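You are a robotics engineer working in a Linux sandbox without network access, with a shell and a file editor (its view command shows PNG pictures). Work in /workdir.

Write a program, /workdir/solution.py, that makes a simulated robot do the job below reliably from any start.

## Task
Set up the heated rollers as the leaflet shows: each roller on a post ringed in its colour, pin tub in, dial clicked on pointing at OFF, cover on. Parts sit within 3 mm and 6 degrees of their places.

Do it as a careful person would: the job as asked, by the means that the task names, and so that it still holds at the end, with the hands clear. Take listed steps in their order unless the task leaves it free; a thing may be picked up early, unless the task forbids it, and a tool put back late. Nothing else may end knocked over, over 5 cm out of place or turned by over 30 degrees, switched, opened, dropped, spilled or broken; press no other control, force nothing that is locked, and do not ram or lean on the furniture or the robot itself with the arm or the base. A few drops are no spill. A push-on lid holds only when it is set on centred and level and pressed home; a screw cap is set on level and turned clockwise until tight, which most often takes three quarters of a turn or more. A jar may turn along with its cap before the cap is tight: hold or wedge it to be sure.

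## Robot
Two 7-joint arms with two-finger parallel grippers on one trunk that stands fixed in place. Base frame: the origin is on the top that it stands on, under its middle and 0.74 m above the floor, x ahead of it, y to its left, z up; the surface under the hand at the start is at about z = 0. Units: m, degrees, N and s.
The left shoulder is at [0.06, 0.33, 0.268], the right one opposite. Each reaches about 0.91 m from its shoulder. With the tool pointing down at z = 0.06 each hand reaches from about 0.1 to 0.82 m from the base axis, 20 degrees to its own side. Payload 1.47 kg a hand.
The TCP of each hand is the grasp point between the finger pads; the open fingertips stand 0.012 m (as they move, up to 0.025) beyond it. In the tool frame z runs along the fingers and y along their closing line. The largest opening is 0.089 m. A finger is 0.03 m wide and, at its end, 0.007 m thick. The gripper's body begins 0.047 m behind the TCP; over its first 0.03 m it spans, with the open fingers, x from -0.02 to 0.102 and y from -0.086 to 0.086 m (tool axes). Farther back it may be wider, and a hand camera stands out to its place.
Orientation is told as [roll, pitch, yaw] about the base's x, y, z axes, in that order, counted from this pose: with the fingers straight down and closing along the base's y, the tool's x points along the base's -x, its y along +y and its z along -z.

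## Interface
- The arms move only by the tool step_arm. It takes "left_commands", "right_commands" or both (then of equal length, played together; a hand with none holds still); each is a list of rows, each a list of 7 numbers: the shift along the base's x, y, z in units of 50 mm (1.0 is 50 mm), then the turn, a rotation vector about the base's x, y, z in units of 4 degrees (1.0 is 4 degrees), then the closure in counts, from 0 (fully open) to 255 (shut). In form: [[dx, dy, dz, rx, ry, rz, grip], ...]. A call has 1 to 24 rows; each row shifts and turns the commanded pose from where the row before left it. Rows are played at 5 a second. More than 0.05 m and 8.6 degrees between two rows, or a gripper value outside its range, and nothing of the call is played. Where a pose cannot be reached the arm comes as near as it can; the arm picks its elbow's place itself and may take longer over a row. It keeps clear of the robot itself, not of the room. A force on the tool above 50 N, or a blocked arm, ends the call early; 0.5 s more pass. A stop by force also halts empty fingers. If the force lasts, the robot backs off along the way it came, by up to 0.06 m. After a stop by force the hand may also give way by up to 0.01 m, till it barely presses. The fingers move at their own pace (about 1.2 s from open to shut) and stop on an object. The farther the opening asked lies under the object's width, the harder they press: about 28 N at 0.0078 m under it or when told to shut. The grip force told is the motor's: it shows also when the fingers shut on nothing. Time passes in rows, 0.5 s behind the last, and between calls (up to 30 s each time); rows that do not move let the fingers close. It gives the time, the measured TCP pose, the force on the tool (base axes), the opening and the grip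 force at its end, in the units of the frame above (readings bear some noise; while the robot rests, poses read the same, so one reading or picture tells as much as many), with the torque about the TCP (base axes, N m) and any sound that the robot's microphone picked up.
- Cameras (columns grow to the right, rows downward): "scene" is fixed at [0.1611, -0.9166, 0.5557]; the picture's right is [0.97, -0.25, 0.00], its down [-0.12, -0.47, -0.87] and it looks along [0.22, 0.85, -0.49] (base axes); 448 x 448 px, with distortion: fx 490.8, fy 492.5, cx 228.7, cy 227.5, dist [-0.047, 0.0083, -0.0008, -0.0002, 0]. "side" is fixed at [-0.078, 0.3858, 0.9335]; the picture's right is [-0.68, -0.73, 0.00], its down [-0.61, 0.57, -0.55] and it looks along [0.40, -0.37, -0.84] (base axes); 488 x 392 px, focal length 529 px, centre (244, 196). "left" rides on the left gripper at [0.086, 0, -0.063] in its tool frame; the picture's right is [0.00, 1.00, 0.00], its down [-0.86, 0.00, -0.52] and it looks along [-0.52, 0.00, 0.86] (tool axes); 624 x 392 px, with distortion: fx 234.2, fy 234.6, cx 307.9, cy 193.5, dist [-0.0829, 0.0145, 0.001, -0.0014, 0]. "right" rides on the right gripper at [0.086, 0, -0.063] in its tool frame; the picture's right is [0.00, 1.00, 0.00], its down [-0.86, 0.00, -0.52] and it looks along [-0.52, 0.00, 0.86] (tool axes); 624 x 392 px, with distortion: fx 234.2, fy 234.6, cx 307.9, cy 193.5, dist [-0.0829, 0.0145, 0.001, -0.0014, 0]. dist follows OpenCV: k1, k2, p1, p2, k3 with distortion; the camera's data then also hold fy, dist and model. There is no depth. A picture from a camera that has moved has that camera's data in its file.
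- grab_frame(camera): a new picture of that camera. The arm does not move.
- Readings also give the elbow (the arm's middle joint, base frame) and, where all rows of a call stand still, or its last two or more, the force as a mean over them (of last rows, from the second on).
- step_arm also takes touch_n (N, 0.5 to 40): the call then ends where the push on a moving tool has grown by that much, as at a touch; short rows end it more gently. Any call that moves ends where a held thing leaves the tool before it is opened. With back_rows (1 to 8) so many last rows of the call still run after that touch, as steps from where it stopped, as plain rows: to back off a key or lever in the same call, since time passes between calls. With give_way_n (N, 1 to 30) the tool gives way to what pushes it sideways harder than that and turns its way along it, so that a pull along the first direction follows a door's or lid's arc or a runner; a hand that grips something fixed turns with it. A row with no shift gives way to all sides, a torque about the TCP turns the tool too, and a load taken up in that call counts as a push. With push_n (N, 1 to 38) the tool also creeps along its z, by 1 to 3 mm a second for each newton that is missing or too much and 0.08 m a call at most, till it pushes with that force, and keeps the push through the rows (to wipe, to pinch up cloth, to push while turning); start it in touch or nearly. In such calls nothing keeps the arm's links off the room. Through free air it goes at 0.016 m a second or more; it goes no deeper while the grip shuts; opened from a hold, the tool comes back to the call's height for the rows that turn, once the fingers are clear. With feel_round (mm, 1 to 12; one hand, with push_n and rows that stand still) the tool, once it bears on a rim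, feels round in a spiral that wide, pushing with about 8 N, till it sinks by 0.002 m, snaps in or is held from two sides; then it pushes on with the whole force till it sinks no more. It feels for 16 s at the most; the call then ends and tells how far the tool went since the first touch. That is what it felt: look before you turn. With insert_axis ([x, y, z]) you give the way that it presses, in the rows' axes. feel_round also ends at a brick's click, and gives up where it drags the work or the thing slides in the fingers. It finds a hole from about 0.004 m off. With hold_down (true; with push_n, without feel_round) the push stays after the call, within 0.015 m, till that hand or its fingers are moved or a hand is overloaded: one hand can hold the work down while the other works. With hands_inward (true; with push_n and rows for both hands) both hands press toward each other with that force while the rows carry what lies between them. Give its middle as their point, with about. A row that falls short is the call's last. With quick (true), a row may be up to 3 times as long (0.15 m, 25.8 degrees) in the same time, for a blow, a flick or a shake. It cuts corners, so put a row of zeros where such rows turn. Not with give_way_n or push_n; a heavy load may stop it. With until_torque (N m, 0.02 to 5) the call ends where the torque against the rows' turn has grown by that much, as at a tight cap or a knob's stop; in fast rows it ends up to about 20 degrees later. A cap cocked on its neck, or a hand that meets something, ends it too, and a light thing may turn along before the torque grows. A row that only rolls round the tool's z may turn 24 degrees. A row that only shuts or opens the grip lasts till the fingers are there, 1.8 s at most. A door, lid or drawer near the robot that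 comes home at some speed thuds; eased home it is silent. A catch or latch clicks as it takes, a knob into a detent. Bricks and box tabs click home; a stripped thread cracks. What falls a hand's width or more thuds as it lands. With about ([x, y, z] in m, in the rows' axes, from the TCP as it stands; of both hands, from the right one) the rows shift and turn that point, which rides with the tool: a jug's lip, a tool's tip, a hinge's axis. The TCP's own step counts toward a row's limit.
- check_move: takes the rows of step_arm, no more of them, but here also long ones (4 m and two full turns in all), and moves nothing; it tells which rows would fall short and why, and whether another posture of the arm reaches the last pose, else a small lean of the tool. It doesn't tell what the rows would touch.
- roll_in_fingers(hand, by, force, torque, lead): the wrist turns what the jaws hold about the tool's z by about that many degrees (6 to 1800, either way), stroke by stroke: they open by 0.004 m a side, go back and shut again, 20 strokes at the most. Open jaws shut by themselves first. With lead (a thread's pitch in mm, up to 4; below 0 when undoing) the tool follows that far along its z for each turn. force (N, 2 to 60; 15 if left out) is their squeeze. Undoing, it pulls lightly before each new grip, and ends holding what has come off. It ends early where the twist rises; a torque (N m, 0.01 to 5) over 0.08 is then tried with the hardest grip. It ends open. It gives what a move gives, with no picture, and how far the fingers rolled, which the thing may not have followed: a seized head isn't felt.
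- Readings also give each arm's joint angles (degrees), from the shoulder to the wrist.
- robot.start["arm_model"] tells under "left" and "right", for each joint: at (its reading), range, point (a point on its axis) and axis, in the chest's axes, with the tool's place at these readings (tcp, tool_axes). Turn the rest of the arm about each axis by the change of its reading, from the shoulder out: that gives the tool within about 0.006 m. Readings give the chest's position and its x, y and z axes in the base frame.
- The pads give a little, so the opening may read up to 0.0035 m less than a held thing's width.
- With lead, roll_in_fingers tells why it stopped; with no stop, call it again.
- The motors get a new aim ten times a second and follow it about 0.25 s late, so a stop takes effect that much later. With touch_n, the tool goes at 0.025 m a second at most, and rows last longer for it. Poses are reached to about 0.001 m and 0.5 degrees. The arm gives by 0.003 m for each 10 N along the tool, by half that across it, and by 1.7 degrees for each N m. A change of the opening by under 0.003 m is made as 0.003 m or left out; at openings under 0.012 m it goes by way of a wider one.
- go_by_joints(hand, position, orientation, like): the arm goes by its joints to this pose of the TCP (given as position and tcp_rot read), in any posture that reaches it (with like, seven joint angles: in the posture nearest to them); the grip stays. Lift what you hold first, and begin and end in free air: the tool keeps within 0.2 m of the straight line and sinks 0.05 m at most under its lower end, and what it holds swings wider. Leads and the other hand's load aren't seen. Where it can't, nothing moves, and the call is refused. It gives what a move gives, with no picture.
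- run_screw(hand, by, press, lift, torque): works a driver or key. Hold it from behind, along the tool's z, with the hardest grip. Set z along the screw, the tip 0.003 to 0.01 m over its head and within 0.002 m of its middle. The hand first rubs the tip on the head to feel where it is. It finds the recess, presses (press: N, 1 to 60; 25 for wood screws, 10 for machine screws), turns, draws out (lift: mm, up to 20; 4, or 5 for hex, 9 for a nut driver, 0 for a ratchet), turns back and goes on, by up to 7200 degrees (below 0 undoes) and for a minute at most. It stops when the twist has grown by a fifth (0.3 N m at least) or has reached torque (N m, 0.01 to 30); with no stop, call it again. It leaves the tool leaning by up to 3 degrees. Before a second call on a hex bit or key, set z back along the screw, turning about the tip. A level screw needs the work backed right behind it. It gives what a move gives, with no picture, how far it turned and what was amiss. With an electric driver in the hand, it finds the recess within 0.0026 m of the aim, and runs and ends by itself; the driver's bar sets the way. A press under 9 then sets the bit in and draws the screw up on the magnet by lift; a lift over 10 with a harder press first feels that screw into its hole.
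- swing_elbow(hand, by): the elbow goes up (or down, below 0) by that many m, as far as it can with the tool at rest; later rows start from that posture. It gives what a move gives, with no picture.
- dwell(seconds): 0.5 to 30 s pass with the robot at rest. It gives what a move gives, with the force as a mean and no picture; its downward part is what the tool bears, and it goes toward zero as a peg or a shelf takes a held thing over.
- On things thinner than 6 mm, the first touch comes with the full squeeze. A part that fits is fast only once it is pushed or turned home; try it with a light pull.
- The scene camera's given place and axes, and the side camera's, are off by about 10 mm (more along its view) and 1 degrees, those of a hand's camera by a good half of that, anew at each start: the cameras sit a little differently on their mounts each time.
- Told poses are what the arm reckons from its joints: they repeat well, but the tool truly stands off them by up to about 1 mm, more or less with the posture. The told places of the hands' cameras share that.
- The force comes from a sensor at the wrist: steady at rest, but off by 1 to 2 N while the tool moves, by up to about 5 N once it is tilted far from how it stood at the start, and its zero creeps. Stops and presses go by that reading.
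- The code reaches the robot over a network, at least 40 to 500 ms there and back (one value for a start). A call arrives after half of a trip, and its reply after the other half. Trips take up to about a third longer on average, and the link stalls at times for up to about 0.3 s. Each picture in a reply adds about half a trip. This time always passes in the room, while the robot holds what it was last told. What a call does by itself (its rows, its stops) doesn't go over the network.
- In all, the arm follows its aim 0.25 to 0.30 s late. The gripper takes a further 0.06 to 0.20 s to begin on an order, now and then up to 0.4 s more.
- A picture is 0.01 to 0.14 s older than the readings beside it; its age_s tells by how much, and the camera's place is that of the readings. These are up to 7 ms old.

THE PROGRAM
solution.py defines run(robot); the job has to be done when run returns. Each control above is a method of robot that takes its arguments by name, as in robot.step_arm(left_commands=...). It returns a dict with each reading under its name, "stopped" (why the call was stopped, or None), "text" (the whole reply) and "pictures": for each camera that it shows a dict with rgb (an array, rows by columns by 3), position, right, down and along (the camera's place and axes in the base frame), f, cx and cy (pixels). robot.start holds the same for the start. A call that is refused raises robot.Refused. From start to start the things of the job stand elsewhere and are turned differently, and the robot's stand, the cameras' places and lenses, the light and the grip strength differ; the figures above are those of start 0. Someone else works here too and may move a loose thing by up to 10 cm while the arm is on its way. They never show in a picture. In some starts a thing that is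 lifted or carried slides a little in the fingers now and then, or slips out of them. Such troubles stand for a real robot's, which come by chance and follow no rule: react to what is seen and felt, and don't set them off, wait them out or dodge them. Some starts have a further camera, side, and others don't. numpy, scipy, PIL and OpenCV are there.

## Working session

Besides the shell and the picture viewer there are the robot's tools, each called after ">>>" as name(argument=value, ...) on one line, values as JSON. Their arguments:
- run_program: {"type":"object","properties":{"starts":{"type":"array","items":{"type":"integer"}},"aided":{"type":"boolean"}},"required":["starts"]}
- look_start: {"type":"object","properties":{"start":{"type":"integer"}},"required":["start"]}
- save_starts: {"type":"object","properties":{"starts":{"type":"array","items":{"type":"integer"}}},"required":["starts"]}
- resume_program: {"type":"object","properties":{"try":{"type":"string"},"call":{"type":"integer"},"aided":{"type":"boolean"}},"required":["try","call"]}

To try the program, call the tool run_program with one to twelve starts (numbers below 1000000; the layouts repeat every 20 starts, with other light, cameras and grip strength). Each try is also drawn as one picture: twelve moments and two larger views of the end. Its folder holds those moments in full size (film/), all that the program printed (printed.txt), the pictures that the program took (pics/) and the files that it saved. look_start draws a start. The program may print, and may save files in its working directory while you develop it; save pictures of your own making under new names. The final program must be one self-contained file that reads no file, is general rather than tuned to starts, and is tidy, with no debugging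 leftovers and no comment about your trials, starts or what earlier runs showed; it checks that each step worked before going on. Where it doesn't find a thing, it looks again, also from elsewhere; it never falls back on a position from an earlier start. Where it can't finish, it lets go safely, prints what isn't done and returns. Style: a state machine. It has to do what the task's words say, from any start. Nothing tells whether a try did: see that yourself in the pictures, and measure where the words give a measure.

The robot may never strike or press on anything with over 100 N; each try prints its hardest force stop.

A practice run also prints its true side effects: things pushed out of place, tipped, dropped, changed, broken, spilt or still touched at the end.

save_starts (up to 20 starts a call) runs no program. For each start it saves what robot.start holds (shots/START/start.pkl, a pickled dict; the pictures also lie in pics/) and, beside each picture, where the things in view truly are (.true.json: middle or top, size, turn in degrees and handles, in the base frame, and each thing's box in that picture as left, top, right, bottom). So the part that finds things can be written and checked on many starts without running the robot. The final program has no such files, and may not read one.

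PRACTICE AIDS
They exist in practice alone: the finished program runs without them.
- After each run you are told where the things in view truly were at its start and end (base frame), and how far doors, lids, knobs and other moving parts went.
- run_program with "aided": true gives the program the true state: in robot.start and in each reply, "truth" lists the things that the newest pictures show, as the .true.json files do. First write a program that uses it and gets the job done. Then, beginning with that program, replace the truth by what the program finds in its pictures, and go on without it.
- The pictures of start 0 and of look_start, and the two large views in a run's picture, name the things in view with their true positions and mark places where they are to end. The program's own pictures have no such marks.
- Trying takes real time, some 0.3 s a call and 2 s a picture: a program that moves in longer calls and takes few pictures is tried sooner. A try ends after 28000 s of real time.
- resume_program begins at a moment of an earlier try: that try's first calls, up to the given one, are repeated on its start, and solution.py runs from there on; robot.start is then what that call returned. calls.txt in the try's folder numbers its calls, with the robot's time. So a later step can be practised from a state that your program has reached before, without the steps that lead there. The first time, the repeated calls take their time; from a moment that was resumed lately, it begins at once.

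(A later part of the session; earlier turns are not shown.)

```bash
cd /workdir; sed -n 1010,1204p solution.py
```

```text
        if not lines:
            return None
        x, y = np.sum(lines, 0)
        return pose @ Pose(R=turn(UP * np.arctan2(y, x)))


class Cover(Kind):
    grips, alike = [0, 12], [0, 12]
    yaws, grip_low = np.radians(np.arange(0, 180, 6)), 0.085
    slides, swivels = (0.006, 0.012, 0), ()
    HALF, ROOF = np.array([0.120, 0.095]), 0.085
    HANDLE_LOW, HANDLE_HIGH = np.array([-0.0345, -0.0087, 0.085]), np.array([0.0345, 0.0087, 0.1125])

    def __init__(self):
        super().__init__("cover", 0.0088, 0.113, "pale", [Pose(PLATE_MIDDLE + UP * BODY_TOP)])
        self.mouth = PLATE_TOP - BODY_TOP
        self.core = grid(np.linspace(-0.028, 0.028, 7), (-0.003, 0.003), (0.093, 0.106))

    def solids(self, pose):
        return [Box(pose, np.r_[-self.HALF, 0], np.r_[self.HALF, self.ROOF]),
                Box(pose, self.HANDLE_LOW, self.HANDLE_HIGH)]

    def outlines(self, eye):
        return box_outlines(eye, self.HANDLE_LOW, self.HANDLE_HIGH, "white")

    def doubt(self, view, points):
        return np.zeros(points.shape[:-1])

    def top_pattern(self, chart, views, level):
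        white = chart.lay(views, level + 0.104, "white")
        return [(white, self.core, 1), (white, border(self.HANDLE_HIGH[:2], 0.016), -1)]

    def ways_up(self, pose):
        return [pose]

    def top_evidence(self, pose, views, solids):
        return 9.0

    def find_mark(self, pose, views, solids):
        return pose


ROLLERS = [Roller("pink", 0.019), Roller("purple", 0.016), Roller("teal", 0.0125)]
TUB, DIAL, COVER = Tub(), Dial(), Cover()
STEPS = [ROLLERS, [TUB], [DIAL], [COVER]]
KINDS = list(chain(*STEPS))


def presence(kind, points, views, solids):
    """How far the views agree that the points lie within such a part, and how many views tell."""
    votes, voices = np.zeros((2, len(points)))
    for view in views:
        seen = view.sees(points, solids)
        votes += seen * view.read(kind.channel, points)
        voices += seen * (1 - kind.doubt(view, points))
    return votes / np.maximum(voices, 0.5), voices


def fit_part(kind, pose, views, solids, shift=0.006, lean=0.2, reaches=(6, 4, 2.5, 2)):
    return Fit(pose, kind.outlines, views, [shift] * 3 + [lean] * 3, solids, reaches)


def rested(kind, pose, degrees=1, metres=0.001):
    """The pose made to stand or lie exactly on the table or a board, or None if it is too far from that."""
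    tilt = 90 * round(pose.tilt / 90)
    middle = pose.at(UP * kind.height / 2)
    half = kind.radius if tilt == 90 else kind.height / 2
    height = half + BOARD_TOP * (middle[2] - half > BOARD_TOP / 2)
    if abs(tilt - pose.tilt) > degrees or abs(height - middle[2]) > metres:
        return None
    axis = unit(pose.axis * (1 - UP if tilt == 90 else UP))
    return Pose(np.r_[middle[:2], height], turn_between(pose.axis, axis) @ pose.R) @ Pose(-UP * kind.height / 2)


def refit_part(kind, pose, views, solids):
    """Fit a part whose height and tilt are known; one that rests flat is kept so."""
    flat = rested(kind, pose)
    spread = [0.003, 0.003, 1e-4, 1e-3, 1e-3, 0.05] if flat else [0.001] * 3 + [0.03] * 3
    pose = search(flat or pose, kind.outlines, views, NEARBY, solids)
    return Fit(pose, kind.outlines, views, spread, solids, (5, 3, 2, 2))


def settle(kind, pose, views, solids):
    """The fit of a part near this rough pose; it rests flat unless the views speak against that."""
    free = fit_part(kind, pose, views, solids, reaches=(5, 4, 3, 3, 2, 2))
    flat = rested(kind, free.pose, 22, 0.007)
    if not flat:
        return free
    slight = np.linalg.norm(flat.axis - free.pose.axis) * (kind.height - kind.grip_low) < 0.0025
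    flat = refit_part(kind, flat, views, solids)
    return flat if flat.support > free.support - (0.25 if slight else 0.05) else free


def fit_slid(kind, view, hold, slides, pitch):
    """The fit of a held part within these slides of the hold, which are searched at this pitch."""
    pads, (sideways, deeper, degrees) = hold @ PADS, slides
    steps = grid(span(sideways, pitch), [0], span(deeper, pitch), [0], span(np.radians(degrees), pitch / 0.038), [0])
    pose = search(view.tool @ hold.inverse(), kind.held_outlines, [view], steps, pivot=pads, gap=2000 * pitch)
    spread = np.maximum(np.ptp(steps, axis=0) / 12, [0, 6e-4, 4e-4, 0.003, 0.003, 0.003])
    return Fit(pose, kind.held_outlines, [view], spread, (), (3, 2, 2), pads)


def fit_held(kind, view, hold, lead):
    """The fit of a part between the fingers. It is taken to have slid or swivelled away from the hold
    only if that leads in support by so much."""
    best = firm = Fit(view.tool @ hold.inverse(), kind.held_outlines, [view], [8e-4, 0.001, 4e-4, 0.003, 0.008, 0.003],
                      pivot=hold @ PADS)
    hold, needed = firm.pose.inverse() @ view.tool, firm.support + lead
    slid = fit_slid(kind, view, hold, kind.slides, 0.001)
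    support = slid.hits[0] / max(slid.expected[0], firm.expected[0], 12)
    if support > needed:
        best, needed = slid, support
    for angle in kind.swivels if needed < 0.85 else ():
        slid = fit_slid(kind, view, hold @ PADS @ Pose(R=turn(Y_AXIS * angle)) @ PADS.inverse(), FAR_SLIDES, 0.0015)
        support = slid.hits[0] / max(slid.expected[0], firm.expected[0], 33) - 0.05
        if support > max(needed, 0.55) and kind.confirm(slid.pose, [view], ()):
            best, needed = slid, support
    return best


def propose_anyhow(kind, views, solids, heater, blocked):
    """Yields likely poses of a round part, from the space that the views agree to be filled by its colour.
    The caller may add solids to blocked meanwhile."""
    cell, shape = 0.006, (108, 228, 24)
    points = grid(*[np.arange(n) for n in shape]) * cell + np.r_[WORK_LOW, cell / 2]
    coarse = points.reshape(shape + (3,))[1::3, 1::3, 1::3]
    share, voices = presence(kind, coarse.reshape(-1, 3), views, ())
    likely = binary_dilation(((share > 0.3) & (share * voices > 0.7)).reshape(coarse.shape[:3]), np.ones((3, 3, 3)))
    index = np.flatnonzero(np.kron(likely, np.ones((3, 3, 3), bool)))
    index = index[distances(solids, points[index]) > 0]
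    share, voices = presence(kind, points[index], views, solids)
    filled = np.zeros(len(points))
    filled[index] = np.minimum(share, 1) * ramp(share * voices, 0.7, 1.5)
    over_heater = heater_solids(heater)[0].distance(points[index] * (1, 1, 0)) < 0.01
    index = index[(filled[index] > 0.6) & (over_heater | (points[index, 2] < 0.07))]

    tilts = [np.eye(3)] + [turn(axis * np.radians(tilt))
                           for tilt in (20, 40, 60, 75, 90) for axis in circle(tilt // 4 + 2)]
    middle = UP * kind.height / 2
    offsets = np.round((kind.core - middle) @ np.transpose(tilts, (0, 2, 1)) / cell).astype(int)
    cells = np.stack(np.unravel_index(index, shape), 1)[:, None]
    scores = np.transpose([filled[np.ravel_multi_index((cells + core).T, shape, mode="clip")].mean(0)
                           for core in offsets])
    axis_z = np.array(tilts)[:, 2, 2]
    lowest = points[index, 2:] - axis_z * kind.height / 2 - np.sqrt(1 - axis_z ** 2) * kind.radius
    scores -= 2 * np.clip(lowest, 0, 0.06) + 0.03 * (axis_z < 1) + (lowest < -0.005)
    best = scores.max(1, initial=0)
    for _ in range(len(kind.seats) + 8):
        best[distances(blocked, points[index]) < 0.6 * min(kind.radius, kind.height / 2)] = 0
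        if best.max(initial=0) < 0.55:
            return
        i = best.argmax()
        best[np.linalg.norm(points[index] - points[index[i]], axis=1) < 0.012] = 0
        yield Pose(points[index[i]], tilts[scores[i].argmax()]) @ Pose(-middle)


def propose_standing(kind, views, solids, heater):
    """Yields likely poses of a part that stands on the table, a board or the heater, from the look of its top."""
    chart = Chart(0.003, WORK_LOW - 0.05, WORK_HIGH + 0.05)
    off_wall = chart.outside([BACK_WALL], 0, kind.solids(Pose())[0].half.min())
    proposals = []
    for level, ground in ((BOARD_TOP * 0.7, off_wall), (BODY_TOP + 0.002, 1 - chart.outside(heater_solids(heater), 0))):
        terms = kind.top_pattern(chart, views, level)
        if terms:
            allowed = ground * chart.outside(solids, level + 0.013) * chart.well_seen(views, level + kind.height)
            proposals += [(score, pose.shifted(UP * level))
                          for score, pose in islice(chart.matches(terms, kind.yaws, allowed), 6) if score > 0.12]
    yield from (pose for _, pose in sorted(proposals, key=lambda proposal: -proposal[0]))


def find_parts(kind, count, views, heater, solids, taken):
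    """Up to count poses of such parts. solids may hide them; taken are solids within which none can lie."""
    found, blocked = [], list(taken)
    proposals = propose_standing(kind, views, solids, heater)
    if kind is not COVER:
        proposals = chain(proposals, propose_anyhow(kind, views, solids, heater, blocked))
    for pose in proposals:
        around = solids + blocked
        pose = search(pose, kind.outlines, views, NEARBY, around)
        pose = fit_part(kind, pose, views, around, 0.003, 0.05, (5, 4, 3)).pose
        fit = max((settle(kind, way, views, around) for way in kind.ways_up(pose)),
                  key=lambda fit: np.tanh(kind.top_evidence(fit.pose, views, around)) + 4 * fit.support)
        if (fit.support > 0.45 and (fit.hits >= 8).sum() >= 2 and kind.confirm(fit.pose, views, solids)
                and distances(blocked + [TABLE], fit.pose.at(kind.core)).min() > 0):
            trust = fit.support - (0 if rested(kind, fit.pose) else 0.15)
            found.append((trust, kind.find_mark(fit.pose, views, around) or fit.pose))
            blocked += kind.solids(fit.pose)
            if sum(trust > 0.6 for trust, _ in found) == count:
                break
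    return [pose for _, pose in sorted(found, key=lambda find: -find[0])[:count]]


# ---------------------------------------------------------------- the arms

ROW_SHIFT, ROW_TURN, MOST_ROWS = 0.05, np.radians(4), 24
```

```bash
cd /workdir; sed -n 1530,1665p solution.py; echo ......; sed -n 1875,2158p solution.py
```

```text
# ---------------------------------------------------------------- what is known of the table

NEIGHBOURLY = 0.12


class Part:
    """A part at a pose. seat is its place on the heater if it sits there; sure tells that its top has been seen."""

    def __init__(self, kind, pose, seat=None, sure=True):
        self.kind, self.pose, self.seat, self.sure = kind, pose, seat, sure

    def solids(self):
        return self.kind.solids(self.pose)


class World:
    def __init__(self):
        self.heater, self.parts, self.hemmed_in, self.dial_clicked = None, [], [], False
        self.furnishings, self.boards, self.spots = [], [], []

    def place_heater(self, pose):
        self.heater = Pose.flat(*pose.p[:2], np.arctan2(pose.R[1, 0], pose.R[0, 0]))
        for part in self.parts:
            if part.seat:
                part.pose = self.heater @ part.seat

    def part_solids(self, without=None):
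        return [solid for part in self.parts if part is not without for solid in part.solids()]

    def solids(self, without=None):
        return self.furnishings + heater_solids(self.heater) + self.part_solids(without)

    def screens(self, part):
        """What may hide the part from a camera: not the clear cover, nor a post within the part."""
        solids = self.furnishings + heater_solids(self.heater)
        solids += [solid for other in self.parts if other is not part and other.kind is not COVER
                   for solid in other.solids()]
        return [solid for solid in solids if part.solids()[0].distance(solid.pose.p) > 0]

    def due_kinds(self):
        """The kinds that are still wanted for the leaflet's first unfinished step."""
        return next(filter(None, ([kind for kind in step if self.seat_goals(kind)] for step in STEPS)), [])

    def loose(self, kinds):
        parts = [part for part in self.parts if part.kind in kinds and not part.seat]
        return sorted(parts, key=lambda part: (kinds.index(part.kind), part.pose.tilt))

    def is_over_heater(self, part):
        return heater_solids(self.heater)[0].distance(np.r_[part.solids()[0].pose.p[:2], BODY_TOP / 2]) < 0

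    def due_parts(self):
        """The loose parts that are wanted next. Those that are hemmed in, or soon would be, come first."""
        parts = self.loose(self.due_kinds())
        return [part for part in parts if part in self.hemmed_in or self.is_over_heater(part)] or parts

    def neighbours(self, parts):
        """The other parts close to these that may be moved, the nearest first."""
        middles = np.array([part.solids()[0].pose.p for part in parts])
        gaps = {other: distances(other.solids(), middles, 0.2).min() for other in self.parts
                if other not in parts and (other.kind in ROLLERS or not other.seat)}
        return [other for other in sorted(gaps, key=gaps.get) if gaps[other] < NEIGHBOURLY]

    def is_free(self, seat):
        return all(part.seat is not seat for part in self.parts)

    def seat_goals(self, kind):
        return [Part(kind, self.heater @ seat, seat) for seat in kind.seats if self.is_free(seat)]

    def spot_goals(self, part, lying, far_from=()):
        """The part on a few bare places with room for the hand: upright, or lying with its top toward the robot."""
        kind = part.kind
        room = distances(self.solids(part), self.spots + UP * 0.03, 0.11) - part.solids()[0].radius
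        room *= distances([other.solids()[0] for other in far_from], self.spots, 1) > NEIGHBOURLY + kind.height / 2
        cost = np.linalg.norm(self.spots - (0.38, np.clip(part.pose.p[1], -0.25, 0.25), 0), axis=1) - 3 * room
        spots = []
        for i in np.argsort(cost):
            if room[i] > 0.015 and all(np.linalg.norm(self.spots[i] - spot) > 0.08 for spot in spots):
                spots.append(self.spots[i])
        if not lying:
            return [Part(kind, Pose(spot)) for spot in spots[:4]]
        return [Part(kind, Pose(spot + UP * kind.radius, turn(-Y_AXIS * np.pi / 2)) @ Pose(-UP * kind.height / 2))
                for spot in spots[:4]]

    def is_seated(self, part, views):
        """Whether the views show this part sitting on its seat."""
        kind, screens = part.kind, self.screens(part)
        fit = Fit(part.pose, kind.seat_outlines, views, [0.002] * 3 + [0.002, 0.002, 0.02], screens, (5, 3, 2))
        marked = kind.find_mark(fit.pose, views, screens)
        off = part.pose.step_to(marked or fit.pose)
        return (fit.support > 0.5 and (part in self.parts or kind.confirm(fit.pose, views, screens))
                and marked is not None and np.linalg.norm(off[:3]) < 0.003
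                and (len(kind.alike) == len(ROLLS) or abs(off[5]) < np.radians(6)))

    def check_seats(self, views):
        """Go by the views as to what sits on the heater. Tells whether all is as it was thought to be."""
        before = {part.seat for part in self.parts}
        covered = not self.seat_goals(COVER)
        for kind in KINDS[3:] if covered else KINDS[:-1]:
            known = [part for part in self.parts if part.kind is kind and part.seat]
            for part in known + self.seat_goals(kind) * (kind is not DIAL or self.dial_clicked):
                seated = self.is_seated(part, views)
                self.parts = [other for other in self.parts if other is not part] + [part] * bool(seated)
        return before - {None} == {part.seat for part in self.parts} - {None}

    def forget_loose(self):
        self.parts = [part for part in self.parts if part.seat]

    def find_loose(self, views):
        furnishings, boards, spots = find_furnishings(views, self.heater)
        if len(furnishings + boards) >= len(self.furnishings + self.boards):
            self.furnishings, self.boards, self.spots = furnishings, boards, spots
        fixed = self.furnishings + heater_solids(self.heater)
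        for kind in KINDS:
            missing, taken = len(self.seat_goals(kind)), self.part_solids() + self.furnishings
            for pose in find_parts(kind, missing, views, self.heater, fixed, taken) if missing else ():
                self.parts.append(Part(kind, pose, sure=kind.top_evidence(pose, views, fixed + taken) > 1))


# ---------------------------------------------------------------- planning

ROLLS = [Pose(R=turn(UP * np.radians(15 * k))) for k in range(24)]
ALL_HEADINGS = np.radians(np.arange(0, 360, 30))
SLACK, LEAST_GAP, CLEAR_OF_COLUMN = 0.010, 0.002, 0.21
HOVER, OVER_BINS, CLEAR_HEIGHT = 0.05, 0.135, 0.155
END_HOLD_COST = 5


def end_holds(kind):
    """The ways to pinch a lying part by its ends, for when its side is too close to something else."""
    found = []
    for aside, dip, way in product((0, 0.006), (kind.radius - 0.0045, 0.004), (1, -1)):
        R = turn(X_AXIS * way * np.pi / 2) @ turn(Y_AXIS * np.pi / 2)
        hold = Pose(UP * kind.height / 2, R) @ Pose([aside, 0, dip - tip_reach(kind.height)])
        found.append((END_HOLD_COST + 50 * (aside + kind.radius - dip), hold))
......
                    break
        return best


# ---------------------------------------------------------------- the job

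MOST_STEPS, MOST_TROUBLES, MOST_INSERTIONS = 500, 14, 3
EASY_COST, STOP_COST, MOST_COST = 4.5, 2, 25
OVER_ROLLERS, ARMS_APART = 0.128, 0.04


class Job:
    """The state machine. Each state is a method that returns the next one; Trouble in any leads to recover."""

    def __init__(self, robot):
        self.arms = [Arm(robot, "right"), Arm(robot, "left")]
        self.world = World()
        self.arm, self.plan, self.doubtful, self.holding = self.arms[0], None, None, False
        self.surveys = self.troubles = self.insertions = 0
        self.inspected = self.confused = self.steep = False

    def run(self):
        state = self.clear_table_top
        for _ in range(MOST_STEPS):
            try:
                state = state()
            except (Trouble, ValueError) as trouble:  # ValueError comes from a fit that has nothing to go by.
                print(f"{state.__name__}: {trouble}")
                self.troubles += 1
                state = self.recover if self.troubles <= MOST_TROUBLES + 3 * self.holding else None
            if not state:
                break
        self.finish()

    # ---- moving and looking

    def other(self, arm):
        return self.arms[self.arms[0] is arm]

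    def stand(self, arm, tight=False):
        """The robot's fixed parts, as wide as this arm has to keep off them."""
        own, other = [LEAST_KEEP_OUT] * 2 if tight else (OWN_KEEP_OUT, OTHER_KEEP_OUT)
        return MAST + arm.column(own) + self.other(arm).column(other)

    def obstacles(self, arm, things=ANY_CLUTTER):
        return self.stand(arm) + self.other(arm).links(ARMS_APART) + [TABLE, BACK_WALL, ANY_PART] + things

    def planner(self, part, tight=False):
        return Planner(self.world, part, {arm: self.stand(arm, tight) for arm in self.arms}, tight)

    def look(self):
        arm, other = self.arm, self.other(self.arm)
        return arm.look(MAST + arm.column() + arm.links()[:FOREARM.stop] + other.column() + other.links())

    def look_from(self, eye, target, headings=ALL_HEADINGS):
        """A list with the view from there; an empty one if the camera can't get there."""
        reached = self.arm.swing_to_any(view_poses(eye, target, headings), self.obstacles(self.arm))
        return [self.look()] if reached else []

    def park(self, arm):
        place = np.array([0.33, 0.55 * np.sign(arm.chain.shoulder[1]), 0.36])
        tools = [Pose(place, roll.R @ TOOL_DOWN) for roll in ROLLS[::3]]
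        if np.linalg.norm(arm.pose.p - place) > 0.02 and not arm.swing_to_any(tools, self.obstacles(arm)):
            raise Trouble(f"the {arm.side} arm finds no way aside")

    def use(self, arm):
        self.park(self.other(arm))
        self.arm = arm

    def withdraw(self):
        """Lift the hand, with what it holds, clear of everything on the table."""
        load = (self.plan.part.kind, self.plan.hold) if self.holding else ()
        if lift_needed(self.arm.pose, *load) > 0.003:
            hover, bend, top = way_up(self.arm.pose, self.steep, *load)
            self.arm.move(hover, 0.012)
            self.arm.move_through(bend, top)

    def reach_over(self, contact, things, hand_balls):
        """Swing to the top of a contact. Tells whether the robot would go down from there; if not, it is shunned."""
        arm = self.arm
        hover, bend, top = contact.way
        if (arm.swing(contact.posture, top, self.obstacles(arm, things), hand_balls)
                and arm.can_move(bend, hover, contact.tool)):
            self.steep = contact.steep
            return True
        arm.shun(contact.tool, contact.posture)
        return False

    def view_heater(self):
        """Look at the heater from all round and learn where it is; the first time, also how the camera sits."""
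        arm, world, shift = self.arm, self.world, 0.4 * self.surveys
        side = np.sign(arm.chain.shoulder[1])
        eye = np.array([0.33, 0.05 * side, 0.46]) + 0.06 * np.sin([shift, 2 * shift, 0])
        views = self.look_from(eye, (0.31, 0, 0), np.radians([180, 170, 190, 0]))
        if not views:
            raise Trouble("there is no way to look at the heater")
        screens = [solid for part in world.parts if part.seat and part.kind is not COVER for solid in part.solids()]
        guesses = [pose for pose in (world.heater, spot_heater(views)) if pose]
        if not guesses:
            raise Trouble("the heater is not to be seen")
        pose = guesses[-1]
        if arm.camera.calibrated:
            fits = [fit_heater(guess, views, FLAT_SPREAD, screens) for guess in guesses]
            pose = max(fits, key=lambda fit: fit.support).pose
        for angle in side * (np.radians(135 + 90 * np.arange(4)) + shift):
            eye = pose.p + 0.07 * np.array([np.cos(angle), np.sin(angle), 0]) + 0.33 * UP
            views += self.look_from(eye, pose.p + 0.04 * UP, angle + np.radians([0, -15, 15, -30, 30]))
        if arm.camera.calibrated:
            fit = fit_heater(pose, views, FLAT_SPREAD, screens)
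        else:
            fit = calibrate(arm.camera, views, spot_heater(views) or pose)
            if fit.support < 0.7 or len(views) < 3:
                arm.camera = None
                raise Trouble("the pictures of the heater do not agree")
        if fit.support > 0.4:
            world.place_heater(fit.pose)
        return views

    def view_side(self):
        """Look over this arm's half of the table, from other places each time."""
        side, views = np.sign(self.arm.chain.shoulder[1]), []
        middle = np.array([0.33, (0.30, 0.38, 0.24)[self.surveys % 3] * side, 0])
        for offset in circle(4) @ turn(UP * 0.5 * self.surveys) * (0.17, 0.24 * side, 0):
            views += self.look_from(middle + offset + 0.40 * UP, middle + 0.3 * offset)
        return views

    # ---- the part in the hand

    def still_held(self):
        return abs(self.arm.opening - self.plan.width) < 0.0045

    def measure_hold(self, view):
        """Learn from the view how the part sits in the fingers. Tells whether that is about as it was."""
        plan, kind = self.plan, self.plan.part.kind
        if not self.still_held():
            raise Trouble(f"the {kind.name} has slipped out")
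        fit = fit_held(kind, view, plan.hold, 0.1 if self.insertions else 0.22)
        pose = kind is DIAL and DIAL.find_mark(fit.pose, [view], ()) or fit.pose
        slide = (plan.hold @ PADS).step_to(pose.inverse() @ view.tool @ PADS)
        plan.hold = pose.inverse() @ view.tool
        if plan.goal.seat and (fit.support < kind.least_support or kind.top_evidence(pose, [view], ()) < -0.8):
            raise Trouble(f"the {kind.name} is not in the fingers as it should be")
        return np.linalg.norm(slide[:3]) < 0.008 and np.linalg.norm(slide[3:]) < np.radians(8)

    def measure_heater(self, view):
        """Learn from the view exactly where the heater is. Tells whether it is about where it was."""
        held = self.plan.part.kind.solids(view.tool @ self.plan.hold.inverse())
        screens = self.world.part_solids(self.plan.part) + held * (self.plan.part.kind is not COVER)
        fit = fit_heater(self.world.heater, [view], [0.002, 0.002, 4e-4, 1e-3, 1e-3, 0.005], screens)
        if fit.support > 0.4:
            self.world.place_heater(fit.pose)
        return fit.support > 0.25 or fit.expected.sum() < 40

    def tool_over_goal(self, height):
        return (self.world.heater @ self.plan.goal.seat).shifted(UP * height) @ self.plan.hold

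    def height_over_goal(self):
        return self.arm.pose.p[2] - self.tool_over_goal(0).p[2]

    def nearest_arms(self, part):
        return sorted(self.arms, key=lambda arm: np.linalg.norm(arm.chain.shoulder - part.pose.p))

    def plan_to(self, part, goals, most_cost, tight=False):
        return self.planner(part, tight).plan(self.nearest_arms(part), goals, most_cost)

    def plan_via_spots(self, part, most_cost, stops, tight=False):
        """The first move of the cheapest way to a seat with at most so many stops on spots; None if there is none.
        Its cost is that of the whole way."""
        world, start = self.world, part.pose
        best = self.plan_to(part, world.seat_goals(part.kind), most_cost, tight)
        for lying in (False, True)[:min(stops, 1 + (start.tilt > 45))]:
            left = (best.cost if best else most_cost) - STOP_COST
            first = self.plan_to(part, world.spot_goals(part, lying), left, tight)
            if first:
                part.pose = first.goal.pose
                rest = self.plan_via_spots(part, left - first.cost, int(lying))
                part.pose = start
                if rest:
                    best, first.cost = first, first.cost + STOP_COST + rest.cost
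        return best

    def plans_making_way(self, parts):
        """Yields moves that take a neighbour away from these parts, if it is neighbours that are in the way."""
        world, everything, neighbours = self.world, self.world.parts, self.world.neighbours(parts)
        world.parts = [part for part in everything if part not in neighbours]
        world.hemmed_in = [part for part in parts if neighbours
                           and (world.is_over_heater(part) or self.plan_via_spots(part, MOST_COST, 2))]
        world.parts = everything
        for part in world.neighbours(world.hemmed_in) if world.hemmed_in else ():
            yield self.plan_to(part, world.spot_goals(part, part.pose.tilt > 45, world.hemmed_in), MOST_COST)

    # ---- states

    def clear_table_top(self):
        for arm in self.arms:
            if arm.pose.p[2] < 0.33:
                arm.move(arm.pose.shifted(UP * (0.33 - arm.pose.p[2])))
        return self.survey

    def survey(self):
        """Find the heater, what sits on it, and everything else on the table."""
        world, views = self.world, []
        try:
            for arm in sorted(self.arms, key=lambda arm: arm is not self.arm):
                self.use(arm)
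                new_camera = arm.camera is None
                own = self.view_heater() if new_camera or not views else []
                own += self.view_side()
                if new_camera:
                    world.place_heater(calibrate(arm.camera, own, world.heater).pose)
                views += own
        finally:
            self.surveys += 1
        world.forget_loose()
        world.check_seats(views)
        world.find_loose(views)
        self.inspected, self.confused = True, False
        return self.choose

    def inspect(self):
        """See from all round that what was put on the heater sits right."""
        self.inspected = self.world.check_seats(self.view_heater())
        if not self.inspected:
            raise Trouble("something does not sit right on the heater")
        return self.choose

    def choose(self):
        """Take the first of the parts now due that is easy to bring to its seat."""
        due = self.world.due_kinds()
        if due in ([], [COVER]) and not self.inspected:
            return self.inspect
        if not due:
            return None
        for part in self.world.due_parts():
            if not part.sure:
                self.doubtful = part
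                return self.examine
            self.plan = self.plan_to(part, self.world.seat_goals(part.kind), EASY_COST)
            if self.plan:
                return self.approach
        return self.choose_harder

    def choose_harder(self):
        """Allow awkward holds and a handier place on the way; then a squeeze past a column; then moving a neighbour."""
        parts = self.world.due_parts()
        if not parts:
            raise Trouble(f"no {self.world.due_kinds()[0].name} is to be seen")
        for arm in self.arms:
            self.park(arm)
        plans = chain((self.plan_via_spots(part, MOST_COST, 2, tight) for tight in (False, True) for part in parts),
                      self.plans_making_way(parts))
        self.plan = next(filter(None, plans), None)
        if not self.plan:
            for arm in self.arms:
                arm.failures.clear()
            raise Trouble(f"no {parts[0].kind.name} can be reached")
        return self.approach

    def examine(self):
        """Look at the ends of a part whose top has not been seen yet, till it is clear which way up it is."""
        part, kind, screens, views = self.doubtful, self.doubtful.kind, self.world.screens(self.doubtful), []
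        self.use(self.nearest_arms(part)[0])
        for tools in end_view_poses(part, screens):
            if self.arm.swing_to_any(tools, self.obstacles(self.arm, self.world.solids())):
                views.append(self.look())
                fits = [refit_part(kind, way, views, screens) for way in kind.ways_up(part.pose)]
                evidence = [kind.top_evidence(fit.pose, views, screens) for fit in fits]
                if fits[np.argmax(evidence)].support > 0.4:
                    part.pose = fits[np.argmax(evidence)].pose
                    if max(evidence) > 0.5:
                        break
        part.sure = True
        return self.choose

    def approach(self):
        """Bring the open hand over the part and see exactly where it is."""
        plan, part, kind, arm = self.plan, self.plan.part, self.plan.part.kind, self.plan.arm
        self.use(arm)
        arm.grip(plan.width + SLACK)
        if not self.reach_over(plan.contact, self.world.solids(), HAND_BALLS):
            return self.choose
        arm.move_through(*plan.contact.way[::-1])
        view, screens = self.look(), self.world.screens(part)
        fit = refit_part(kind, part.pose, [view], screens)
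```

```bash
cd /workdir; sed -n 2158,2340p solution.py; cat dev/debug.py
```

```text
        fit = refit_part(kind, part.pose, [view], screens)
        evidence = kind.top_evidence(fit.pose, [view], screens)
        if fit.support < 0.4:
            arm.shun(plan.contact.tool)
            raise Trouble(f"the {kind.name} is not to be seen where it was")
        if evidence < -0.6:
            part.pose = kind.ways_up(fit.pose)[-1]
            self.withdraw()
            return self.choose
        part.pose = fit.pose
        marked = kind is DIAL and DIAL.find_mark(fit.pose, [view], screens)
        if marked:
            plan.hold, part.pose = marked.inverse() @ fit.pose @ plan.hold, marked
        return self.grasp

    def grasp(self):
        arm, kind = self.arm, self.plan.part.kind
        tool = self.plan.part.pose @ self.plan.hold
        self.inspected = self.inspected and kind is COVER
        self.world.dial_clicked &= kind is not DIAL
        arm.move(hover_over(tool, self.steep))
        arm.feel(tool, 4)
        short = tool.local(arm.pose.p)
        if np.linalg.norm(short) > 0.006:
            arm.shun(tool)
            raise Trouble(f"the fingers met something on their way to the {kind.name}")
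        self.plan.hold = self.plan.hold @ Pose(short * (1, 0, 1))
        arm.grip(0)
        if not self.still_held():
            arm.shun(tool)
            raise Trouble(f"the fingers did not close on the {kind.name}")
        self.holding, self.insertions, self.plan.part.seat, arm.heard = True, 0, None, ""
        return self.carry

    def carry(self):
        """Lift the part and bring it over its goal, turned as suits the arm."""
        plan, arm, kind = self.plan, self.arm, self.plan.part.kind
        self.withdraw()
        for roll, contact in self.planner(plan.part).leaves(arm, plan.hold, plan.goal)[:8]:
            if self.reach_over(contact, self.world.solids(plan.part), load_balls(kind, plan.hold)):
                plan.hold = ROLLS[roll] @ plan.hold
                return self.align if plan.goal.seat else self.set_aside
        raise Trouble(f"there is no way to carry the {kind.name}")

    def align(self):
        """Come down over the seat in steps, each time seeing where the part and the heater are."""
        kind, seat = self.plan.part.kind, self.plan.goal.seat
        high, low = OVER_ROLLERS - seat.p[2], kind.mouth + 0.008
        for height in (high, low) if self.height_over_goal() > high else (low,):
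            self.arm.move(self.tool_over_goal(height), 0.015)
            view = self.look()
            if not self.measure_hold(view):
                return self.carry
            if not self.measure_heater(view) and height == high:
                raise Trouble("the heater is no longer where it was")
        self.arm.move(self.tool_over_goal(kind.mouth + 0.005))
        return self.insert

    def insert(self):
        """Lower the part by touch till it is home; if it catches on a rim, feel round for the way in."""
        arm, kind = self.arm, self.plan.part.kind
        self.insertions += 1
        self.inspected = False
        if not arm.feel(self.tool_over_goal(max(0.001, kind.mouth - 0.010)), 12, 0.0015):
            arm.feel(self.tool_over_goal(-0.002), 8, 0.003)
        home = min(0.6 * kind.mouth, 0.010)
        if self.height_over_goal() > home:
            arm.stay(3, push_n=10, feel_round=5, insert_axis=[0, 0, -1])
        if self.height_over_goal() < home:
            return self.point_dial if kind is DIAL else self.release
        arm.play(arm.rows(arm.pose.shifted(UP * (kind.mouth + 0.012 - self.height_over_goal())), 0.004))
        if self.insertions == MOST_INSERTIONS:
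            raise Trouble(f"the {kind.name} does not go home")
        return self.align

    def point_dial(self):
        """Leave the dial on its spindle and see from above where it points; turn it till that is OFF."""
        arm, part, tool = self.arm, self.plan.part, self.arm.pose
        part.pose = seat = self.world.heater @ self.plan.goal.seat
        self.holding = False
        for turns_left in (3, 2, 1, 0):
            arm.grip(DIAL.width + SLACK)
            self.withdraw()
            views, screens = [self.look()], self.world.screens(part)
            fit = fit_part(DIAL, seat.shifted(0.002 * UP), views, screens, 0.001, 0.05, (4, 3, 2))
            marked = DIAL.find_mark(fit.pose, views, screens)
            if fit.support < 0.5 or not marked:
                raise Trouble("the dial does not sit on its spindle")
            off = seat.step_to(marked)[5]
            arm.move_through(*way_up(tool, self.steep)[1::-1])
            if abs(off) < np.radians(1.5 if turns_left else 4) or "snap" in arm.heard:
                return self.click
            if turns_left:
                arm.feel(tool, 4)
                arm.grip(0)
                tool = seat @ Pose(R=turn(-UP * off)) @ seat.inverse() @ arm.pose
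                arm.move(tool)
        raise Trouble("the dial does not stay pointing at OFF")

    def click(self):
        """Press the dial with the closed fingertips till it snaps on."""
        arm, seat = self.arm, self.plan.part.pose
        arm.grip(0)
        lowest = arm.pose.at([np.clip(-0.3 * arm.pose.R[2, 0], -0.015, 0.015), 0, tip_reach(0)])
        tool = arm.pose.shifted(seat.at(UP * DIAL.height) - lowest)
        arm.move(tool.shifted(0.008 * UP), 0.006)
        for newtons in (28, 38):
            if "snap" not in arm.heard:
                arm.feel(tool.shifted(-0.022 * UP), newtons, 0.001)
                arm.move(tool.shifted(0.008 * UP), 0.006)
        self.world.dial_clicked = "snap" in arm.heard
        if not self.world.dial_clicked:
            raise Trouble("the dial does not click on")
        return self.release

    def set_aside(self):
        plan, arm = self.plan, self.arm
        arm.move_through(*way_up(plan.goal.pose @ plan.hold, self.steep)[1::-1])
        if not self.measure_hold(self.look()):
            return self.carry
        tool = plan.goal.pose @ plan.hold
        arm.move(hover_over(tool, self.steep))
        if not arm.feel(tool.shifted(-0.003 * UP), 3):
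            arm.feel(tool.shifted(-0.04 * UP), 3, 0.002)
        return self.release

    def release(self):
        part, goal = self.plan.part, self.plan.goal
        self.arm.grip(self.plan.width + SLACK)
        self.holding = False
        part.seat, part.pose = goal.seat, self.world.heater @ goal.seat if goal.seat else goal.pose
        self.withdraw()
        if self.confused:
            return self.survey
        return self.inspect if goal.seat and not self.world.is_seated(part, [self.look()]) else self.choose

    def recover(self):
        """Get the hand empty and clear of the table, then look everything over."""
        arm, self.confused = self.arm, True
        arm.stay(3)
        self.holding = self.holding and self.still_held()
        if not self.holding and self.plan:
            arm.grip(max(arm.opening, self.plan.width + SLACK))
        with suppress(Trouble):
            self.withdraw()
        return self.put_back if self.holding else self.survey

    def put_back(self):
        """Find a free place for the part in the hand; failing that, take it back the way that it came."""
        plan, world, kind = self.plan, self.world, self.plan.part.kind
        planner = self.planner(plan.part)
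        for goal in world.spot_goals(plan.part, False) + world.spot_goals(plan.part, True) + [plan.part]:
            if planner.leaves(self.arm, plan.hold, goal):
                plan.goal = goal
                return self.carry
        if not self.reach_over(plan.contact, world.solids(plan.part), load_balls(kind, plan.hold)):
            raise Trouble(f"there is no place for the {kind.name}")
        self.arm.shun(plan.contact.tool)
        plan.goal = Part(kind, plan.contact.tool @ plan.hold.inverse())
        return self.set_aside

    # ---- the end

    def let_go(self):
        if self.holding:
            self.arm.feel(self.arm.pose.shifted(-UP * self.arm.pose.p[2]), 4, 0.015)
            self.arm.grip(self.plan.width + SLACK)
            self.holding = False
        self.withdraw()

    def finish(self):
        """Set down what is still in the hand, take the hands away and tell what is left to do."""
        for step in [self.let_go] + [partial(self.park, arm) for arm in self.arms]:
            try:
                step()
            except Trouble as trouble:
                print(f"finish: {trouble}")
        left = [kind.name for kind in KINDS for seat in kind.seats if self.world.is_free(seat)]
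        print("Not done: " + ", ".join(left) if left else "The heated rollers are set up.")


def run(robot):
    Job(robot).run()
import pickle, time, sys, traceback
_log=open('log.txt','w'); _n=[0]; _clock=[0.0]
np.set_printoptions(precision=4,suppress=True,linewidth=200)
def log(*a):
    print('[%.0f]'%_clock[0],*a,file=_log,flush=True)
STATES=[n for n in list(vars(Job))[list(vars(Job)).index('clear_table_top'):] if not n.startswith('__') and n not in('let_go','finish')]
_look=Arm.look
def look(self,*a,**k):
    v=_look(self,*a,**k); _n[0]+=1
    pic=dict(rgb=v.rgb,position=v.told.p,right=v.told.R[:,0],down=v.told.R[:,1],along=v.told.R[:,2],f=v.focal[0],fy=v.focal[1],cx=v.centre[0],cy=v.centre[1],dist=v.dist)
    pickle.dump(dict(pic=pic,side=self.side,tool=(v.tool.p,v.tool.R),opening=v.opening,posture=self.posture,correction=v.camera.correction),open('w%03d.pkl'%_n[0],'wb'))
    log('LOOK',_n[0],self.side,sys._getframe(1).f_code.co_name); return v
Arm.look=look
class Spy:
    def __init__(s,r): s._r=r; s.start=r.start; s.Refused=r.Refused
    def __getattr__(s,name):
        f=getattr(s._r,name)
        def call(**k):
            try: r=f(**k)
            except s.Refused as e: log('REFUSED',name,k if name=='go_by_joints' else '',e); raise
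            _clock[0]=r.get('clock',_clock[0])
            if 'truth' in r and name=='grab_frame': pickle.dump(r['truth'],open('t%03d.pkl'%(_n[0]+1),'wb'))
            side=k.get('hand') or ('left' if 'left_commands' in k else 'right')
            if name=='check_move':
                if len(k.get(side+'_commands',[]))>1 and any('short' in x for x in r): log('check',r['text'][:300])
            elif name!='grab_frame':
                rows=k.get(side+'_commands',[]); o={a:b for a,b in k.items() if a not in(side+'_commands','hand','position','orientation','like')}
                extra={a:b for a,b in r.items() if not a.startswith(('left_','right_','chest','head')) and a not in('text','pictures','truth','clock','stopped','stops so far') and 'allow' not in a}
                if name=='go_by_joints': extra['like_off']=round(float(np.abs(np.array(k['like'])-r[side+'_joint angles']).max()),1)
                if name=='go_by_joints' or np.abs(np.array(rows)[:,:6]).max()>0 or o or extra or rows[0][6]!=getattr(Spy,'g',0):
                    log(' ',name[:4],side[0],len(rows),o or '',r[side+'_position'],r[side+'_tcp_rot'],'F',r[side+'_contact_force'],'w',r[side+'_gripper_width'],np.round(r[side+'_joint angles']).astype(int).tolist() if name=='go_by_joints' else '',r['stopped'] or '',extra or '')
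                if rows: Spy.g=rows[0][6]
            return r
        return call
_run=run
def run(robot):
    try: _run(Spy(robot))
    except Exception: log(traceback.format_exc()); raise
def dump(job,name):
    w=job.world; P=lambda p:p and (p.p,p.R); B=lambda b:(P(b.pose),b.half)
    S=lambda p:(_KINDS.index(p.kind),P(p.pose),p.kind.seats.index(p.seat) if p.seat else None,p.sure)
    pl=job.plan
    pickle.dump(dict(heater=P(w.heater),furn=[B(b) for b in w.furnishings],boards=[B(b) for b in w.boards],spots=w.spots,parts=[S(p) for p in w.parts],
      arms=[(a.posture,P(a.pose),a.opening) for a in job.arms],arm=job.arms.index(job.arm),holding=job.holding,
      plan=pl and dict(part=w.parts.index(pl.part) if pl.part in w.parts else None,arm=job.arms.index(pl.arm),hold=P(pl.hold),tool=P(pl.contact.tool),top=P(pl.contact.way[-1]),posture=pl.contact.posture,goal=S(pl.goal))),open(name+'.pkl','wb'))
_k=[0]; _KINDS=list(KINDS)
def _wrap(name):
    f=getattr(Job,name)
    def g(self):
        _k[0]+=1; dump(self,'s%03d'%_k[0]); log('STATE',name,'s%03d'%_k[0]); return f(self)
    g.__name__=name; setattr(Job,name,g)
for _name in STATES: _wrap(_name)
_T=[None]
NAMES={'pink roller':'pink hair','purple roller':'purple hair','teal roller':'teal hair','pin tub':'pin tub','dial':'heat dial','cover':'roller cover'}
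def _truth():
    try: return pickle.load(open('t%03d.pkl'%_n[0],'rb'))
    except Exception: return []
_mh=Job.measure_hold
def measure_hold(self,v):
    before=self.plan.hold; k=self.plan.part.kind
    try: return _mh(self,v)
    finally: truehold(self,v,before,k)
def truehold(self,v,before,k):
    T=[t for t in _truth() if NAMES[k.name] in t['name']]
    if T:
        a,b=[(v.tool@h.inverse()) for h in (before,self.plan.hold)]; ca,cb=a.at(UP*k.height/2),b.at(UP*k.height/2)
        t=min(T,key=lambda t:np.linalg.norm(t['centre']-ca)); ea,eb=(t['centre']-ca)@v.tool.R*1000,(t['centre']-cb)@v.tool.R*1000
        log('TRUEHOLD',k.name[:4],'before',ea.round(1),'after',eb.round(1),'tilt true',t['tilt'],'before %.0f after %.0f'%(a.tilt,b.tilt),'SLIDE' if np.linalg.norm(ea)>2.7 or abs(t['tilt']-a.tilt)>2.5 else '')
Job.measure_hold=measure_hold
_fm=Dial.find_mark
def find_mark(self,pose,views,solids):
    r=_fm(self,pose,views,solids)
    if sys._getframe(1).f_code.co_name=='point_dial':
        T={t['name']:t for t in _truth()}
        D=[t for n,t in T.items() if 'dial' in n]
        if D: log('TRUEDIAL',D[0]['centre'],'tilt',D[0]['tilt'],'yaw',D[0]['yaw'],T.get('roller heater',{}).get('yaw'))
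    return r
Dial.find_mark=find_mark
_fin=Job.finish
def finish(self):
    _fin(self); T=[]
    for c in ('scene','left','right'):
        for t in self.arms[0].robot._r.grab_frame(camera=c).get('truth',[]):
            if t not in T: T.append(t)
    H=[t for t in T if t['name']=='roller heater']
    if not H or not self.world.heater: return
    h=Pose.flat(*H[0]['centre'][:2],np.radians(H[0]['yaw'])); out=[]
    if np.linalg.norm(h.p-self.world.heater.p)<0.003 and degrees_between(h.R[:,0],self.world.heater.R[:,0])<1: h=Pose(h.p,self.world.heater.R)
    for k in KINDS:
        for seat in k.seats:
            c=(h@seat).at(UP*k.height/2); U=[t for t in T if NAMES[k.name] in t['name']]
            if not U: out.append(k.name+' unseen'); continue
            t=min(U,key=lambda t:np.linalg.norm(t['centre']-c)); d=np.linalg.norm(t['centre']-c)*1000; yaw=(t['yaw']-H[0]['yaw']+180)%360-180
            yaw={DIAL:yaw,COVER:(yaw+90)%180-90}.get(k,0)
            out.append('%s%s %.1f/%d/%d'%('BAD ' if d>3 or t['tilt']>5 or abs(yaw)>5 else '',k.name[:4],d,t['tilt'],yaw))
    log('END',' | '.join(out),'clicked',self.world.dial_clicked,'troubles',self.troubles)
Job.finish=finish
_choose=Job.choose
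def choose(self):
    if _clock[0]>2100: log('TIMECAP'); return None
    return _choose(self)
Job.choose=choose

def log_plan(best):
    part=best.part
    log('PLAN', part.kind.name, part.pose.p, 'tilt %.0f' % part.pose.tilt, best.arm.side, 'phi %.0f' % (np.sign(best.hold.R[2, 0] + 1e-6) * degrees_between(-best.hold.axis, UP)), 'cost %.1f' % best.cost, 'seat' if best.goal.seat else (best.goal.pose.p, round(best.goal.pose.tilt)), 'STEEP' * bool(best.contact.steep) + 'ENDS' * (best.width != part.kind.width), np.degrees(best.contact.posture).round())
_approach=Job.approach
def approach(self):
    log_plan(self.plan); return _approach(self)
Job.approach=approach
```

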